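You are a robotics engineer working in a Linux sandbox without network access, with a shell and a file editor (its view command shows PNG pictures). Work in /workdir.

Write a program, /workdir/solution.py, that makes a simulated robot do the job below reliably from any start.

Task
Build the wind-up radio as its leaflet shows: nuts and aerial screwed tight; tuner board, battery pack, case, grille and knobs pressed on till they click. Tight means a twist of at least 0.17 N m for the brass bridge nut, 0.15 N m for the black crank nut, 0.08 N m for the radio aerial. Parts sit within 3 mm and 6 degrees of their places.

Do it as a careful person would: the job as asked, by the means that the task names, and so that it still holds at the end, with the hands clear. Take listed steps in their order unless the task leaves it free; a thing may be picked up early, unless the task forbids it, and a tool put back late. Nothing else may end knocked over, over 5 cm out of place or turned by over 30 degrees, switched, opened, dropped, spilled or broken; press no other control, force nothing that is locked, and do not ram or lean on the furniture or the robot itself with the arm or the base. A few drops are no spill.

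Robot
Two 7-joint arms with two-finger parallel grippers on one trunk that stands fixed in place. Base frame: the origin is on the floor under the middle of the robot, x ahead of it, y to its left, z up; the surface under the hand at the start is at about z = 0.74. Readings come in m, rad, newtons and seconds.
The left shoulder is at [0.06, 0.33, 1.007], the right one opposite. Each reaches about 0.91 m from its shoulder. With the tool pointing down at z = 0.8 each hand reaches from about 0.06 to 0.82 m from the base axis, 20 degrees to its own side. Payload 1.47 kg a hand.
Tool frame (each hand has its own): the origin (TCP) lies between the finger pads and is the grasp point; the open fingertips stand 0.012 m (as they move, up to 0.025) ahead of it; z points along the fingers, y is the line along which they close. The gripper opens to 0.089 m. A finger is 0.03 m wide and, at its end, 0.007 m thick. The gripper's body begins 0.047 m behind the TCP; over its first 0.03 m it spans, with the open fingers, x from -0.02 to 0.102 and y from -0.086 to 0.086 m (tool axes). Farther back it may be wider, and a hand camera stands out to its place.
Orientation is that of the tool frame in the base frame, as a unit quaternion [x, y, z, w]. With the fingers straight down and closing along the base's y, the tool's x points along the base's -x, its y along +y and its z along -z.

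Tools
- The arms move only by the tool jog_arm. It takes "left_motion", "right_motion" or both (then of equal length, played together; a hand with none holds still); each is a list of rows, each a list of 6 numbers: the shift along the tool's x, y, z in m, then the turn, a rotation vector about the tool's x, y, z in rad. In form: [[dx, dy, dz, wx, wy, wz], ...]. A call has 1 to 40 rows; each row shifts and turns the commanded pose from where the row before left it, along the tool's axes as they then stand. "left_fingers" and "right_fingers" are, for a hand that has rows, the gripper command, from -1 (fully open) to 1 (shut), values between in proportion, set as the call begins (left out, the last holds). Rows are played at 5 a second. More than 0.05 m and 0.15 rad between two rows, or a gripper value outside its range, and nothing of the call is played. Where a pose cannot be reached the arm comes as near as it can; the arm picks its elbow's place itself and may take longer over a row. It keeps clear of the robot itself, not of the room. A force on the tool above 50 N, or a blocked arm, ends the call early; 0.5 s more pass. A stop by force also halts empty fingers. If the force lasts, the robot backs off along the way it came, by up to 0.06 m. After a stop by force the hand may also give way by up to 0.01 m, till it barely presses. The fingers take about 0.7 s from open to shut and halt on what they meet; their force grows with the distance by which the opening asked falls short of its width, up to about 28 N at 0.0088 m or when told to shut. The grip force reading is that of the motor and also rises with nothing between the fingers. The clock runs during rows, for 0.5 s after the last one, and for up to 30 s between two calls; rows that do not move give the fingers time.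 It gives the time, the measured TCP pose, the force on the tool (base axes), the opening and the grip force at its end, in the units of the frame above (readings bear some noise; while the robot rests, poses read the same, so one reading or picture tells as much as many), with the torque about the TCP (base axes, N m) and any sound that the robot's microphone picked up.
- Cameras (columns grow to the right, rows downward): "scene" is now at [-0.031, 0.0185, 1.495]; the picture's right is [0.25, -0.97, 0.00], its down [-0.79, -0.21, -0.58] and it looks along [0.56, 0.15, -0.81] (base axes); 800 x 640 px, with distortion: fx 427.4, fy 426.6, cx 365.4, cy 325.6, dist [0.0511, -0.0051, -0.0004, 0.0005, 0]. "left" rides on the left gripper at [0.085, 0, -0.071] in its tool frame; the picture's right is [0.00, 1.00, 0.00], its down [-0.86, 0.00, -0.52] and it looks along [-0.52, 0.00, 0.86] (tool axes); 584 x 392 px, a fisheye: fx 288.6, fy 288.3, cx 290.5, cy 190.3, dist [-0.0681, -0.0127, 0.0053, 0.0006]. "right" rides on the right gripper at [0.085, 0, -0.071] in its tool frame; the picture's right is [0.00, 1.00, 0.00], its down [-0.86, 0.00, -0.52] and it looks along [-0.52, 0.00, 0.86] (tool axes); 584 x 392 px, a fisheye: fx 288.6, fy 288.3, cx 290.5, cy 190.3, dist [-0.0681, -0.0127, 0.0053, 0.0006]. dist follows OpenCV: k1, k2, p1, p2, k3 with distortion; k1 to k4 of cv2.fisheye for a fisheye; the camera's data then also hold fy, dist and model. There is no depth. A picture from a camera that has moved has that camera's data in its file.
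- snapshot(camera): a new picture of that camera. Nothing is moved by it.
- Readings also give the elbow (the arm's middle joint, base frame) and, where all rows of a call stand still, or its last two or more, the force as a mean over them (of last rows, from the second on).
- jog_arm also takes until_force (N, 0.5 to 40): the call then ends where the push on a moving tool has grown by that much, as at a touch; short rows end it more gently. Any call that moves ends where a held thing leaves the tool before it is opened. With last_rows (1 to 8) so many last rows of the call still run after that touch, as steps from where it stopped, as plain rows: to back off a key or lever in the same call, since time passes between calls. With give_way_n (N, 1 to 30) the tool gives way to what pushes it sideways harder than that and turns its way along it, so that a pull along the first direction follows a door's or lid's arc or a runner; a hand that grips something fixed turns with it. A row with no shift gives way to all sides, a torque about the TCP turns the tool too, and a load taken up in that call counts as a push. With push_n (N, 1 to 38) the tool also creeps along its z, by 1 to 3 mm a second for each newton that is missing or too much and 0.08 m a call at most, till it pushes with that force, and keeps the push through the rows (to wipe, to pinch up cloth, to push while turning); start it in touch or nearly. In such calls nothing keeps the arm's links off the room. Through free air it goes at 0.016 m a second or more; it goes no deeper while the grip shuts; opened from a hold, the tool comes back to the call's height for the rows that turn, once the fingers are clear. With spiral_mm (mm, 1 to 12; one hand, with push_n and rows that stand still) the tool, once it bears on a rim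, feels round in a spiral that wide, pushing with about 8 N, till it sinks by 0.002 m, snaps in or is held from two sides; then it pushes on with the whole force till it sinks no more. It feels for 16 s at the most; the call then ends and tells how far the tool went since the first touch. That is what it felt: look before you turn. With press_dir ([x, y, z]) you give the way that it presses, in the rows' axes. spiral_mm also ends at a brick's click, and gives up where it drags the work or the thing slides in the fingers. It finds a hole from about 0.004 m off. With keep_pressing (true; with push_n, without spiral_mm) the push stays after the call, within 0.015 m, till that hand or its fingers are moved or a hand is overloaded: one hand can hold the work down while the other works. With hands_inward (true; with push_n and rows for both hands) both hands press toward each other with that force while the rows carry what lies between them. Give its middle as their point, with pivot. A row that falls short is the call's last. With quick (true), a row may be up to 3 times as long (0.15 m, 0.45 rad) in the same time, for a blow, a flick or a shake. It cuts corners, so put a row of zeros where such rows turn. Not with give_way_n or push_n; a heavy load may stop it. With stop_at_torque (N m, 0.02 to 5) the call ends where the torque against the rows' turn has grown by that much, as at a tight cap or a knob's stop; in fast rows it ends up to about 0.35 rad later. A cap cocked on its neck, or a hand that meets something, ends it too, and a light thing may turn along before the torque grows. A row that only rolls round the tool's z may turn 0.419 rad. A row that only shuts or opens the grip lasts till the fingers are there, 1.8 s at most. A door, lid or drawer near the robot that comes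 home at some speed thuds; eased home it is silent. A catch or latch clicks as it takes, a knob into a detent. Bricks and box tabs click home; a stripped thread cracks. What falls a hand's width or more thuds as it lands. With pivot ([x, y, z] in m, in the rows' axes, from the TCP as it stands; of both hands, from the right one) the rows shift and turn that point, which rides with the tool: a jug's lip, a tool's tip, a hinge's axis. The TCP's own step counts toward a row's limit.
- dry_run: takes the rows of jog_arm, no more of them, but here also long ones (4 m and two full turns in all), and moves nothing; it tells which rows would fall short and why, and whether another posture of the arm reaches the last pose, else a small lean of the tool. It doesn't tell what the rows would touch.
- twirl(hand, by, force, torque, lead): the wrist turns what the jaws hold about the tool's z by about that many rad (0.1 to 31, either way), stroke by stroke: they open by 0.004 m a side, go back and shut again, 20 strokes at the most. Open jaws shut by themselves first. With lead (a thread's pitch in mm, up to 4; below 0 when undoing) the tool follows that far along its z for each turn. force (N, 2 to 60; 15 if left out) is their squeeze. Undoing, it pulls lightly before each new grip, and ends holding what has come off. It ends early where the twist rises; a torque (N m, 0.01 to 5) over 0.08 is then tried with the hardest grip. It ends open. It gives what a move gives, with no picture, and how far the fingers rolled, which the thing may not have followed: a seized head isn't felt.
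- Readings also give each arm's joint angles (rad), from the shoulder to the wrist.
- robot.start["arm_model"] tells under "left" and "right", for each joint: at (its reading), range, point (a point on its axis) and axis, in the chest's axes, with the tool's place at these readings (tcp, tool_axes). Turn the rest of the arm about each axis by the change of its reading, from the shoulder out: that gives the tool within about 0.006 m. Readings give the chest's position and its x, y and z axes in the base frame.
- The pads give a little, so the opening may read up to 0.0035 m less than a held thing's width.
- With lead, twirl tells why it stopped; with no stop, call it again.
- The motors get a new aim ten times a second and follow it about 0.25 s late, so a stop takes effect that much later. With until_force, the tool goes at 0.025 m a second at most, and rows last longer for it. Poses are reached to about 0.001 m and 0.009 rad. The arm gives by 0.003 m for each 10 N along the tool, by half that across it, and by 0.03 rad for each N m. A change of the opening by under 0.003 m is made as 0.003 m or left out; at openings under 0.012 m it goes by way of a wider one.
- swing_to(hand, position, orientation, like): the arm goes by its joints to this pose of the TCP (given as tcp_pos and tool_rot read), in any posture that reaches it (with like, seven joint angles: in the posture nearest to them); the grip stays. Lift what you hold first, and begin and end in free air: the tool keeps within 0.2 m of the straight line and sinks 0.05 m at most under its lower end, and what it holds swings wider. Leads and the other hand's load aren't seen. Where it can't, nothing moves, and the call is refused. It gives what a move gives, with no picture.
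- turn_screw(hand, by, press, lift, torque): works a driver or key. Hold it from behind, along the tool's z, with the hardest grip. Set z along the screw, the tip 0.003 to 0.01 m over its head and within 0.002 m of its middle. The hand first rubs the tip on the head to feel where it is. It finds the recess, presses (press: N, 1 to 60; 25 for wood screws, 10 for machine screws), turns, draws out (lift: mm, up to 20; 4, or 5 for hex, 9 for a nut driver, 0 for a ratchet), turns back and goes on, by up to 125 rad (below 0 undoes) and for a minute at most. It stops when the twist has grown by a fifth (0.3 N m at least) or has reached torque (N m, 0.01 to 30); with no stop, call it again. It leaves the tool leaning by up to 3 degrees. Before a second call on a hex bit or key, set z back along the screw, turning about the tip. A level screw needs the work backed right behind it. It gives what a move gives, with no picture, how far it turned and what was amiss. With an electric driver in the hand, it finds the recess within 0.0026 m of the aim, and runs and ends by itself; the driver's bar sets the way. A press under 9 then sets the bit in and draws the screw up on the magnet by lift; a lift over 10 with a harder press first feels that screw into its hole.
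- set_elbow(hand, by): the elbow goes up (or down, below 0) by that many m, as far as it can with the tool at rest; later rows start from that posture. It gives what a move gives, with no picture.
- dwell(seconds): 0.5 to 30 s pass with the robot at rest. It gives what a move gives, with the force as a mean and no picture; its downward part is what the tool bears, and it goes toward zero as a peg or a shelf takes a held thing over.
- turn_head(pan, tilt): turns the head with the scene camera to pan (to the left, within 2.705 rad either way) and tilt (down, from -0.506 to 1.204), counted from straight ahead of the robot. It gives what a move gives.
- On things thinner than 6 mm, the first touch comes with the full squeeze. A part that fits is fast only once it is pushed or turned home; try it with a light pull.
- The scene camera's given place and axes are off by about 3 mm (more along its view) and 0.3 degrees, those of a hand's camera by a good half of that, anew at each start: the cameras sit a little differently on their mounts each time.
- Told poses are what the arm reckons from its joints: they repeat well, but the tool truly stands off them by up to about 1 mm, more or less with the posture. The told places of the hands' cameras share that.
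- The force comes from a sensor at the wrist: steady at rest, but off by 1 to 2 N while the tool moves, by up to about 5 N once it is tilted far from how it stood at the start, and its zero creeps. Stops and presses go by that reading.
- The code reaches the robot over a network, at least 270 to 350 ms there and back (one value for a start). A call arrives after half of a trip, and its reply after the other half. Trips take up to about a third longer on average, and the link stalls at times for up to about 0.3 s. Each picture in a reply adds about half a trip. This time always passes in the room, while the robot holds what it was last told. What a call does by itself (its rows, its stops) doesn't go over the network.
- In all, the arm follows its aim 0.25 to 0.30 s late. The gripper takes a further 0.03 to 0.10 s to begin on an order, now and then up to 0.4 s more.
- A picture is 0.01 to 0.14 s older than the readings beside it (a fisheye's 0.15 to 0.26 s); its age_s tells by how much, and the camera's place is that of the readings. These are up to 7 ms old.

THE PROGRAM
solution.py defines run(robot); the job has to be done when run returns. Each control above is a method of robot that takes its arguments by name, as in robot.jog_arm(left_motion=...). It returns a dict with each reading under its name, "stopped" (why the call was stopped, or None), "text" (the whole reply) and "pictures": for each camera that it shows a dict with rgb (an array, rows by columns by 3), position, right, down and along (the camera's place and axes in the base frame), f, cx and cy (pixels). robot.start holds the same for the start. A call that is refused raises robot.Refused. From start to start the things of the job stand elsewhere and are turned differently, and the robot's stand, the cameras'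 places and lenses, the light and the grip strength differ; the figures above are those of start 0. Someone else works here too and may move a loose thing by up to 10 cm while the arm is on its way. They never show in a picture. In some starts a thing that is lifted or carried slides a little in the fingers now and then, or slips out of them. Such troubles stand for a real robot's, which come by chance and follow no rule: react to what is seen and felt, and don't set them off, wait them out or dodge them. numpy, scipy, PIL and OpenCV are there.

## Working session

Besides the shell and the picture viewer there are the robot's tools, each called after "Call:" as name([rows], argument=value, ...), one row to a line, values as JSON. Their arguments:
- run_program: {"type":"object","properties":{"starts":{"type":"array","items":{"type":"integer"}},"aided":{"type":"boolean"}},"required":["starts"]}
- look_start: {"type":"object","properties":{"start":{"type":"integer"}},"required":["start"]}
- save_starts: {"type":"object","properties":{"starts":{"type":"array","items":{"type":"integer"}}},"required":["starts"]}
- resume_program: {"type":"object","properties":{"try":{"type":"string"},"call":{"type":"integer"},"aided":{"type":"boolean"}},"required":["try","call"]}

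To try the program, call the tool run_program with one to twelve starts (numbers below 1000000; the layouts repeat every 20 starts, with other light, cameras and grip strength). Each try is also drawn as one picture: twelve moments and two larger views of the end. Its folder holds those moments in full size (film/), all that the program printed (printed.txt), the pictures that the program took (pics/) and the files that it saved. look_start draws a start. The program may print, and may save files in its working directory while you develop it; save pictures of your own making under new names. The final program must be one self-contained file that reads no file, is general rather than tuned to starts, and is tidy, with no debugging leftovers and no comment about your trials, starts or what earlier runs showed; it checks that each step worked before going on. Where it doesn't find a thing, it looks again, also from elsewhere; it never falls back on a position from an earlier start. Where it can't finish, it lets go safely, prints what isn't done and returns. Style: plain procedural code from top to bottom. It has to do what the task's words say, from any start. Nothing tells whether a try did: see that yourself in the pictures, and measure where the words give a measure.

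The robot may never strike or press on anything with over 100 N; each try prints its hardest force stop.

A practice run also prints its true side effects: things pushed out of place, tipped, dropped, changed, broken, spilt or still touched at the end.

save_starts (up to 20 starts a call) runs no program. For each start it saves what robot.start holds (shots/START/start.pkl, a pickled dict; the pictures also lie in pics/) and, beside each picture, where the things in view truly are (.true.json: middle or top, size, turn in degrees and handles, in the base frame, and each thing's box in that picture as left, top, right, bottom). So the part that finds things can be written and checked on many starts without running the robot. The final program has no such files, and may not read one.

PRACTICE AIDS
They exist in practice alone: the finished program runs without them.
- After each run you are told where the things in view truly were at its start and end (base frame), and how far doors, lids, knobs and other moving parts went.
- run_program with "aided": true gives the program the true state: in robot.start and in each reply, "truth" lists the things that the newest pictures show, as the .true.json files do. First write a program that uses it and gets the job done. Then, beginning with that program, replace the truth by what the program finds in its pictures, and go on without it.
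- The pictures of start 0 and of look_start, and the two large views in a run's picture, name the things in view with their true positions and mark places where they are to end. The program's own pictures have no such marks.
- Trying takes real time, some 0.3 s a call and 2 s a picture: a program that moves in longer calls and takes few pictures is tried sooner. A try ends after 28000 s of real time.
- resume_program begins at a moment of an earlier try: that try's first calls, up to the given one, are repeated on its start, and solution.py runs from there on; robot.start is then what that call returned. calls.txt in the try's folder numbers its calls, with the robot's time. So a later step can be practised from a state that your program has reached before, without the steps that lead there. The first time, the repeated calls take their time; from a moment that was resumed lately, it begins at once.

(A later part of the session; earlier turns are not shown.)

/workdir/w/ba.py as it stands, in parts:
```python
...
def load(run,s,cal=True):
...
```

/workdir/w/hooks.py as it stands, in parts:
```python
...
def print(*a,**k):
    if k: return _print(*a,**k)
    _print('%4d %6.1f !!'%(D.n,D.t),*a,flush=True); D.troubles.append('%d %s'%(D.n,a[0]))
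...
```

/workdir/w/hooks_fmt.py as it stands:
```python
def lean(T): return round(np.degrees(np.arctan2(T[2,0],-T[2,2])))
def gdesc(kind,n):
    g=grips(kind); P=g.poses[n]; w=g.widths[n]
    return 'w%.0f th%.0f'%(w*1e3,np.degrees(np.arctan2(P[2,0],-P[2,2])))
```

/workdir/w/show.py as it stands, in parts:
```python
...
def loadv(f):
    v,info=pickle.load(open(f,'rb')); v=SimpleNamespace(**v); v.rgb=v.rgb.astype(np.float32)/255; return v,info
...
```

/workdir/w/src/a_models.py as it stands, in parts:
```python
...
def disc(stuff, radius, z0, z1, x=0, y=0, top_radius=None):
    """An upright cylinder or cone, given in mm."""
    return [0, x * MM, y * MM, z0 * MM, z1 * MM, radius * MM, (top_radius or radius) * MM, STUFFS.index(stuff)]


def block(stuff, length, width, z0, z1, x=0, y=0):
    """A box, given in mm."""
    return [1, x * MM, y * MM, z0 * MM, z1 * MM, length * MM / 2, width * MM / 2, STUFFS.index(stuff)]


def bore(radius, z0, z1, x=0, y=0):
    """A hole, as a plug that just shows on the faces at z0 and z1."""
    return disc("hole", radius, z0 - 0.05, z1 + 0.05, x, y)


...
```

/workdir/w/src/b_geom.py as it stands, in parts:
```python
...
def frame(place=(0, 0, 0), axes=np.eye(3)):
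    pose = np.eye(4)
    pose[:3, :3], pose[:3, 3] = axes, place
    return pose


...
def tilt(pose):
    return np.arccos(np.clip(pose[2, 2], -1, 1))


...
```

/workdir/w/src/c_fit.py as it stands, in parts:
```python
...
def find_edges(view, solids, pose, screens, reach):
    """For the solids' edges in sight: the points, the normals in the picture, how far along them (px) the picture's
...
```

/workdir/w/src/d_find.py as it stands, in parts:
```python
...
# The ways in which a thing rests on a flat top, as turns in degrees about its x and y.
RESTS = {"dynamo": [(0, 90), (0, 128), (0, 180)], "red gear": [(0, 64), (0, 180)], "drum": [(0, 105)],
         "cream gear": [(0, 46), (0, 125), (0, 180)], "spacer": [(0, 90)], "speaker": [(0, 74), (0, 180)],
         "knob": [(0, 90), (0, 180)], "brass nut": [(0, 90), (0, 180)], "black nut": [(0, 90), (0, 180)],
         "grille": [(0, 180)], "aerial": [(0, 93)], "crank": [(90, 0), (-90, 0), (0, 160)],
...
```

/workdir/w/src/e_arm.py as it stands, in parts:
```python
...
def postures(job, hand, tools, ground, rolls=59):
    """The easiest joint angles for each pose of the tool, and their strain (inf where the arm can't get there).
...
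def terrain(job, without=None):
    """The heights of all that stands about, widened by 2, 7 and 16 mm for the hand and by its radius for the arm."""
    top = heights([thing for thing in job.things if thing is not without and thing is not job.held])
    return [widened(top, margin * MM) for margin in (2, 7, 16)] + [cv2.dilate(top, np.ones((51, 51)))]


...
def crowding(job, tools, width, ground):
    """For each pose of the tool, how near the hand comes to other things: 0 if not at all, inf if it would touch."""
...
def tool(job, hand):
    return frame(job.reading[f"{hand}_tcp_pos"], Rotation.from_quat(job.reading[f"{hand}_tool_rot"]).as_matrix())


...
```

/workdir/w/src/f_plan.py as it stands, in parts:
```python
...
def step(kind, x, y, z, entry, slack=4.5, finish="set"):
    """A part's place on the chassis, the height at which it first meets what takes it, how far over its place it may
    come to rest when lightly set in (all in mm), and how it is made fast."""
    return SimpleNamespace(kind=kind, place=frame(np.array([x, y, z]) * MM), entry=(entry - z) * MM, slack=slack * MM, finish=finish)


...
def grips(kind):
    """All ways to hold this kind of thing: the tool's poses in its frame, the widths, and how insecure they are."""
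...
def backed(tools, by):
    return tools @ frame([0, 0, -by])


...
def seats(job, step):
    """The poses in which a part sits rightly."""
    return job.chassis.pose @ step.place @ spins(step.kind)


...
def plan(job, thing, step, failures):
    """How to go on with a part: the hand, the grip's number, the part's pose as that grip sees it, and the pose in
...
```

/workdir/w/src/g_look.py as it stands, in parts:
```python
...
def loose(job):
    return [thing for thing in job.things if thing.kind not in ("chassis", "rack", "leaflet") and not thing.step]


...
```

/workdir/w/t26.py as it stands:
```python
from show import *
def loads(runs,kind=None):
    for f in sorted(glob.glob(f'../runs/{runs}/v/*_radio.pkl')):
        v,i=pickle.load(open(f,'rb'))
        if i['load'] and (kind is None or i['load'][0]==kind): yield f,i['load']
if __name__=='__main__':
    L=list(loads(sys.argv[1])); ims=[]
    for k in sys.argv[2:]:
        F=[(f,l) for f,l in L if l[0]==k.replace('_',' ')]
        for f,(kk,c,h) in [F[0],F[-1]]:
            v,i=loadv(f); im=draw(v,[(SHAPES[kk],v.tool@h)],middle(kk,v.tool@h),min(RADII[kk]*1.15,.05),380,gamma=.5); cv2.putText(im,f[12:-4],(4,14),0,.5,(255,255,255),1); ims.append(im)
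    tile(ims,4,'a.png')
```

View /workdir/w/a.png

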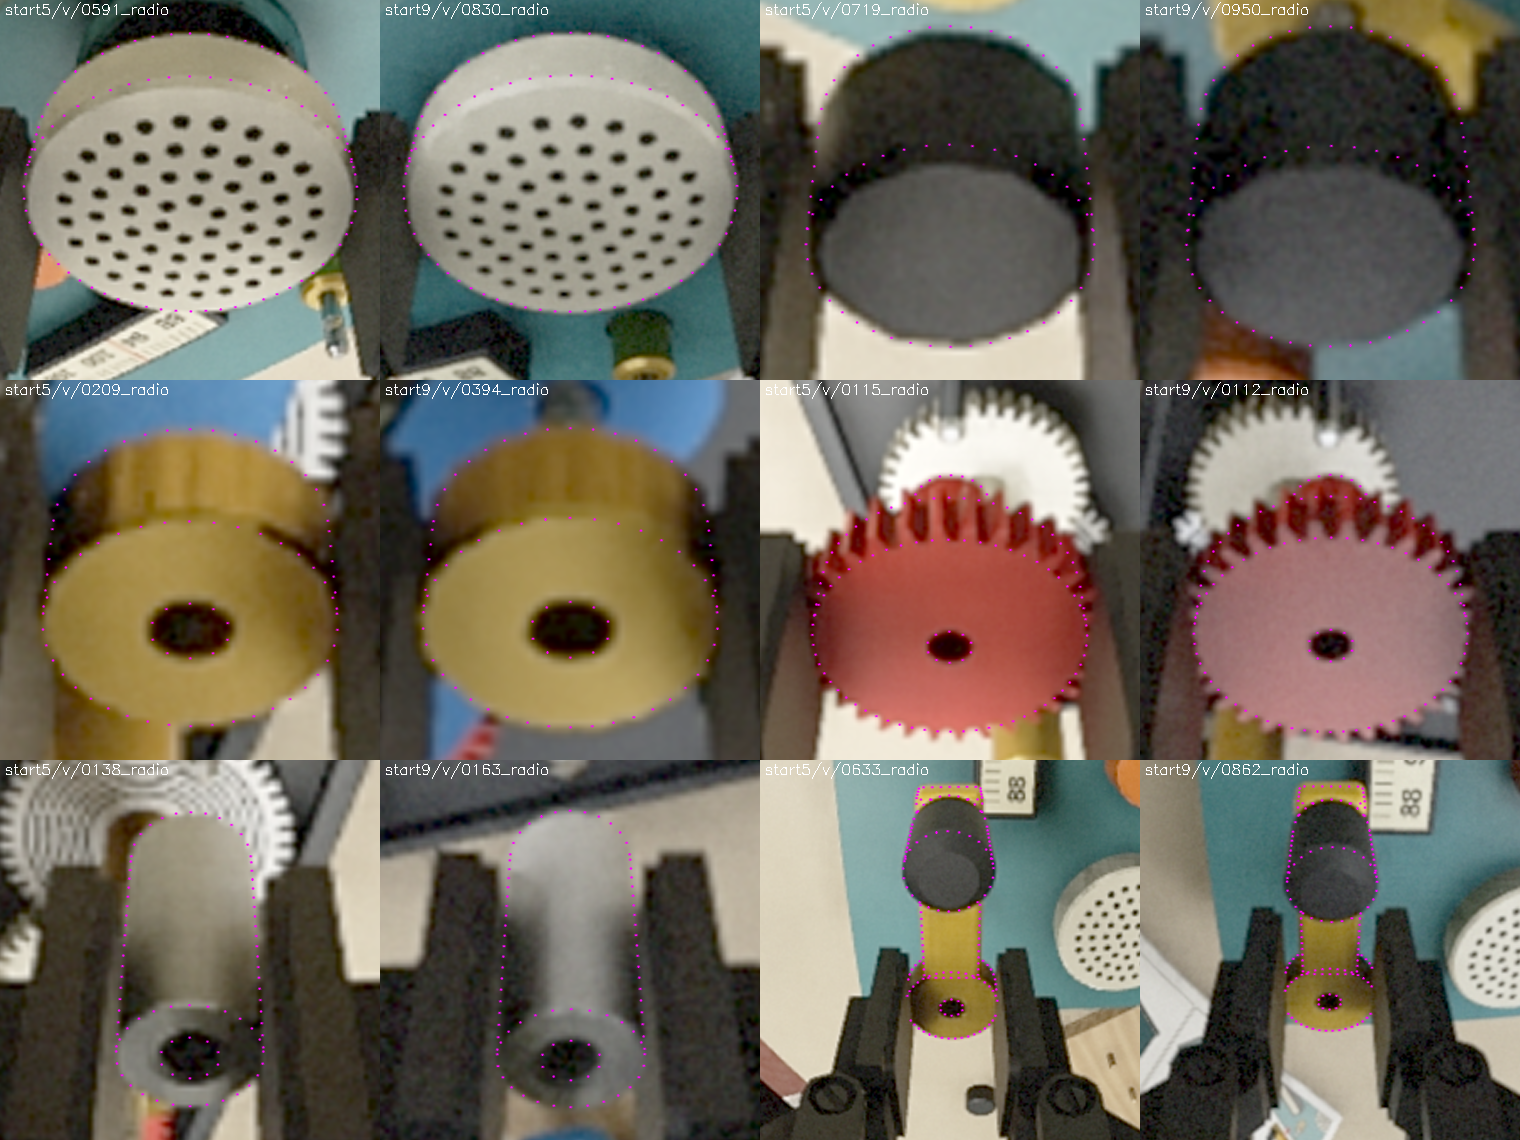

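```bash
cd /workdir/w; cat > t27.py <<'EOF'
from t26 import *
M={'knob':(lambda p:[disc('orange',p[0],0,p[1]),disc('orange',p[0],p[1],p[2],top_radius=p[3])],[12.3,14.5,16,11]),
 'black nut':(lambda p:[disc('black',p[0],0,p[1]),disc('black',p[0],p[1],p[2],top_radius=p[3])],[12.1,14.8,16.2,11]),
 'grille':(lambda p:[disc('white',p[0],0,p[1]),disc('white',p[0],p[1],p[2],top_radius=p[3])],[28.8,11.2,12.6,27.6]),
 'crank':(lambda p:[disc("yellow",p[0],0,p[1]),bore(p[2],0,p[1]),block("yellow",p[3]-10,p[4],0,p[5],x=(p[3]+10)/2),disc("black",p[6],p[5],p[7],x=p[8]),disc("black",p[6],p[7],p[9],x=p[8],top_radius=p[10])],[11.6,8.6,2.9,55,13,8.4,7.4,27,48,30,5]),
 'red gear':(lambda p:[disc("red",p[0],0,14.5),disc("red",8.2,14.5,24),disc("red",p[1],p[2],p[3]),bore(p[4],0,p[3])],[6.5,18.9,24,33,3.1]),
 'spacer':(lambda p:[disc("white",p[0],0,p[1]),bore(p[2],0,p[1])],[7.7,35.2,3.1]),
 'dynamo':(lambda p:[disc("black",12,0,2.6,top_radius=p[0]),disc("steel",p[0],2.6,p[1]),disc("steel",p[0],p[1],p[2],top_radius=p[3]),disc("brass",p[4],p[2],p[5])],[13.5,20.5,22,12,7.1,31.8]),
}
def data(kind):
    out=[]; last=None
    for f in sorted(glob.glob('../runs/013_start*/v/*.pkl')):
        if not f.endswith(('radio.pkl','pick0.pkl','seat0.pkl')): continue
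        v,i=pickle.load(open(f,'rb'))
        if i.get('load') and i['load'][0]==kind:
            if last!='load': v=loadv(f)[0]; out.append((v,v.tool@i['load'][1],np.array([MM,.5*MM,.5*MM,.003,.012,.005]),v.tool[:3,:3],[]))
            last='load'
        elif i.get('kind')==kind:
            last=None; v=loadv(f)[0]
            if 'pick' in f and tilt(i['after'])<.05: out.append((v,i['after'],np.array([2*MM,2*MM,.4*MM,.003,.003,.05]),np.eye(3),[]))
    return out
def score(solids,D):
    S=[]
    for v,P,sp,ax,sc in D:
        P,_=fit(solids,P,[v],sp,axes=ax,reaches=(6,4,3,2))
        _,_,gap,cl=find_edges(v,solids,P,v.screens,3); S.append(np.sum(cl*np.exp(-gap**2/.8))/(len(gap)+1))
    return np.mean(S)
if __name__=='__main__':
  for kind in sys.argv[1:]:
    kind=kind.replace('_',' '); f,p=M[kind]; p=np.array(p,float); D=data(kind); mk=lambda p:np.array(f(p),np.float32); best=score(mk(p),D); print(kind,len(D),'old %.3f start %.3f'%(score(SHAPES[kind],D),best))
    for st in (.5,.25,.12):
        for i in range(len(p)):
            for sg in (1,-1):
                moved=False
                while True:
                    q=p.copy(); q[i]+=sg*st; s=score(mk(q),D)
                    if s>best+1e-4: p,best,moved=q,s,True
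                    else: break
                if moved: break
    print(p,'%.3f'%best,flush=True)
EOF
export OMP_NUM_THREADS=1; (python3 t27.py knob black_nut grille spacer > o1.txt 2>&1 &  python3 t27.py crank red_gear dynamo > o2.txt 2>&1; wait); cat o1.txt o2.txt
```

```text
knob 17 old 0.447 start 0.601
[12.42 14.13 15.75 11.  ] 0.610
black nut 9 old 0.540 start 0.512
[12.1  15.42 16.57 10.88] 0.539
grille 11 old 0.603 start 0.563
[28.8  11.2  12.85 28.1 ] 0.647
spacer 22 old 0.457 start 0.457
[ 8.2  33.82  3.48] 0.539
crank 8 old 0.487 start 0.413
[12.1   8.1   3.28 55.76 13.5   8.4   7.9  26.5  48.25 29.5   5.  ] 0.585
red gear 14 old 0.370 start 0.370
[ 7.12 18.77 24.25 32.5   3.1 ] 0.440
/workdir/w/src/b_geom.py:114: RuntimeWarning: divide by zero encountered in scalar divide
  ratio = (a + (b - a) * (eye[2] - z0) / (z1 - z0)) / np.hypot(eye[0] - x, eye[1] - y)
/workdir/w/src/b_geom.py:62: RuntimeWarning: divide by zero encountered in divide
  slope = np.where(boxy, 0, (b - a) / (z1 - z0))
/workdir/w/src/b_geom.py:65: RuntimeWarning: invalid value encountered in subtract
  spread = mixed * mixed - square * (ox * ox + oy * oy - radius * radius)
dynamo 12 old 0.443 start 0.346
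[13.88 21.74 20.75 12.    7.35 32.92] 0.470
```

```bash
cd /workdir/w; cat >> show.py <<'EOF'
def loadjob(path):
    n,d=pickle.load(open(f'/workdir/runs/{path}.pkl','rb')); job=SimpleNamespace(**d)
    for t in job.things:
        if t.step: t.step=next(s for s in STEPS if s.kind==t.step.kind and np.allclose(s.place[:2,3],t.step.place[:2,3],atol=.002))
    return job
EOF
cat > t28.py <<'EOF'
from show import *
exec(open('hooks_fmt.py').read())
job=loadjob('013_start12/s3'); st=STEPS[3]; t=[t for t in loose(job) if t.kind=='red gear'][0]
h,n,P,L=plan(job,t,st,[]); G=grips(t.kind).poses[n]; w=grips(t.kind).widths[n]; print(h,gdesc(t.kind,n))
g=terrain(job,t); tools=seats(job,st)@G
print('crowd0',crowding(job,tools,w,g)); print('crowd1',crowding(job,frame([0,0,MM])@tools,w,g))
for up in (0,st.entry+.04): print(up,postures(job,h,frame([0,0,up])@tools,g)[1])
print('plan',postures(job,h,frame([0,0,st.entry+.04])@backed(tools,.02),g)[1])
job=loadjob('013_start3/s1'); st=STEPS[1]; t=[t for t in loose(job) if t.kind=='drum'][0]
h,n,P,L=plan(job,t,st,[]); G=grips(t.kind).poses[n]; w=grips(t.kind).widths[n]; print(h,gdesc(t.kind,n))
g=terrain(job,t); tools=seats(job,st)@G
print('pick',postures(job,h,(P@G)[None],g),(P@G)[:3,0])
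for up in (0,st.entry+.04,.3): J,S=postures(job,h,frame([0,0,up])@tools,g); print(up,S+crowding(job,tools,w,g),J[S.argmin()])
print(job.arm_model['right']['range'])
EOF
python3 t28.py; sed -n '75,130p' ../runs/013_start3/calls.txt | head -0; grep -E "^ *(7[5-9]|8[0-3]|10[4-9]|11[0-9]|12[0-2]) " ../runs/013_start3/log.txt | cut -c1-150 | grep -E "swing|dry|REF|motion=[0-9][0-9]"
```

```text
right w38 th20
crowd0 [0.9 1.7 inf inf inf inf inf inf inf inf inf inf 0.3 inf inf inf inf inf inf inf inf inf inf 1.7]
crowd1 [0.9 1.7 inf inf inf inf inf inf inf inf inf 1.1 0.3 1.1 inf inf inf inf inf inf inf inf inf 1.7]
0 [1.12  inf  inf  inf  inf  inf  inf  inf  inf  inf  inf  inf  inf  inf  inf  inf  inf  inf  inf  inf  inf  inf 1.45 1.11]
0.0828 [inf inf inf inf inf inf inf inf inf inf inf inf inf inf inf inf inf inf inf inf inf inf inf inf]
plan [1.21  inf  inf  inf  inf  inf  inf  inf  inf  inf  inf  inf  inf  inf  inf  inf  inf  inf  inf  inf  inf  inf  inf 1.2 ]
right w16 th10
pick (array([[-0.02,  0.3 ,  0.02,  2.17,  0.05,  0.5 , -0.2 ]]), array([0.])) [0.97 0.15 0.17]
0 [1.35 1.65 2.17  inf  inf  inf  inf  inf  inf  inf  inf  inf  inf  inf  inf  inf 1.91 1.46 1.84 1.14 1.71 1.11 1.12 1.18] [ 0.7   0.84 -0.05  1.24  0.06  0.89 -0.1 ]
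0.139 [ inf  inf  inf  inf  inf  inf  inf  inf  inf  inf  inf  inf  inf  inf  inf  inf  inf  inf 2.9  1.93 2.35 1.72 1.84 2.1 ] [ 0.72  0.76 -0.09  0.99  0.08  1.23 -0.1 ]
0.3 [inf inf inf inf inf inf inf inf inf inf inf inf inf inf inf inf inf inf inf inf inf inf inf inf] [-2.57 -1.19 -0.87  0.4   1.57 -2.18 -2.9 ]
[[-3.05433, 3.05433], [-2.02458, 2.05949], [-3.05433, 3.05433], [-0.05236, 3.15905], [-3.05433, 3.05433], [-1.65806, 3.10669], [-3.05433, 3.05433]]
  78  165.9  . swing_to left  [ 199.5  600.5 1119.6] F [0.2, -0.7, 0.4] Tz 0.0 w37.6 
  79  165.9 REFUSED swing_to it found no way there; nothing moved
  81  171.1  . jog_arm right motion=17 [ 582.2 -331.5  857.2] F [1.0, 0.3, -0.6] Tz 0.0 w25.6 
 107  209.1  . swing_to right  [ 664.5 -289.8 1467.9] F [1.4, 0.3, 0.6] Tz -0.11 w26.5 
 108  212.7  . swing_to right  [ 626.3 -382.9  987.8] F [0.2, 0.2, -0.3] Tz 0.01 w26.5 
 109  214.0  . swing_to right  [ 596.6 -343.8  937.9] F [0.2, 0.2, -0.2] Tz 0.01 w26.5 
 119  229.0  . jog_arm right motion=14 [608.4 106.3 955.3] F [0.5, 0.2, -2.0] Tz 0.02 w16.0 
```

```bash
cd /workdir/w; cat > t29.py <<'EOF'
from show import *
for s in (1,3,5,9,12,14):
    print(s,end=' ')
    last=None
    for k in range(19):
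        try: job=loadjob(f'013_start{s}/s{k}')
        except FileNotFoundError: break
        for h in HANDS:
            J=np.array(job.reading[f'{h}_joint angles']); T=tool(job,h); P,S=postures(job,h,T[None],terrain(job))
            if np.abs(J-P[0]).max()>.9 and (last is None or np.abs(J-last).max()>.1): print('\n  ',k,h,T[:3,3],J,P[0],S,end=''); last=J
    print()
EOF
python3 t29.py; grep -c REFUSED ../runs/013_start*/log.txt; grep -h -B2 REFUSED ../runs/013_start{1,3,5,9,14}/log.txt | cut -c1-110 | grep -v dry_run | head -60
```

```text
1 
   13 left [0.57 0.06 0.87] [ 1.29  0.76 -1.05  1.67  0.71  1.15  1.33] [ 0.4   0.47  0.1   1.71 -0.05  0.97  1.8 ] [0.]
3 
   1 right [ 0.33 -0.31  1.38] [-0.86 -0.47  0.25  1.23 -2.58 -1.54  2.79] [ 0.09 -0.96  0.02  1.94 -0.07  1.27  0.1 ] [0.]
5 
   10 right [0.6  0.11 0.82] [-0.17  1.02  0.91  1.7  -1.14  0.24 -2.94] [0.5  0.69 0.24 1.72 0.94 0.16 1.8 ] [0.18]
9 
   10 left [0.4  0.   0.82] [-1.18 -0.76  2.12  2.02 -0.08  0.96 -1.16] [ 1.07  0.45 -0.02  1.97 -0.73  1.18 -0.7 ] [0.08]
   18 right [ 0.48 -0.05  0.92] [ 0.66 -0.02 -0.16  2.36  0.92  0.51  1.64] [ 1.73 -0.07 -1.22  2.37  0.83  0.46  1.7 ] [0.11]
12 
   1 right [ 0.33 -0.31  1.38] [-0.87 -0.47  0.26  1.23 -2.58 -1.53  2.78] [ 0.09 -0.96  0.03  1.94 -0.07  1.27  0.1 ] [0.]
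14 
   1 right [ 0.33 -0.31  1.38] [-0.84 -0.47  0.25  1.23 -2.6  -1.53  2.8 ] [ 0.09 -0.96  0.03  1.94 -0.07  1.27  0.1 ] [0.]
   10 right [0.47 0.04 0.83] [-0.08  0.41  0.68  2.29 -0.82  0.07 -2.76] [0.54 0.29 0.24 2.32 0.58 0.03 2.4 ] [0.06]
   17 left [0.64 0.14 0.88] [-2.27 -0.68  2.41  1.52  0.48  1.13  0.94] [ 0.39  0.55 -0.09  1.55  0.05  1.05  1.2 ] [0.]
   18 right [ 0.55 -0.02  0.92] [ 0.87  0.24 -0.46  2.04  0.97  0.73  1.52] [-0.09  0.25  0.57  2.08  0.67  0.57  1.7 ] [0.1]
../runs/013_start1/log.txt:1
../runs/013_start12/log.txt:11
../runs/013_start14/log.txt:1
../runs/013_start3/log.txt:3
../runs/013_start5/log.txt:0
../runs/013_start9/log.txt:0
 255  444.9  . swing_to left  [306.3 255.2 991.1] F [0.3, 0.0, 0.4] Tz -0.01 w88.8 
 258  449.4  . swing_to left  [ 199.3  600.2 1120. ] F [-0.1, -0.4, -0.2] Tz 0.01 w88.8 
 259  449.4 REFUSED swing_to it found no way there; nothing moved
--
  77  162.8  . jog_arm left motion=4 [617.4 233.9 938.6] F [-1.0, -1.9, 0.0] Tz 0.1 w37.6 
  78  165.9  . swing_to left  [ 199.5  600.5 1119.6] F [0.2, -0.7, 0.4] Tz 0.0 w37.6 
  79  165.9 REFUSED swing_to it found no way there; nothing moved
--
  90  182.7  . jog_arm right motion=6 [ 586.3 -330.5 1032.4] F [0.0, 0.0, -1.9] Tz 0.0 w14.7 
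  91  182.7 REFUSED swing_to it found no way there; nothing moved
--
  96  185.9 REFUSED swing_to it found no way there; nothing moved
--
  68  148.3  . jog_arm left motion=4 [551.8  95.  933.1] F [-0.2, -0.1, -0.8] Tz 0.0 w37.6 
  69  151.6  . swing_to left  [ 199.2  600.3 1120.4] F [-0.1, 0.0, -0.2] Tz 0.01 w37.6 
  70  151.6 REFUSED swing_to it found no way there; nothing moved
```

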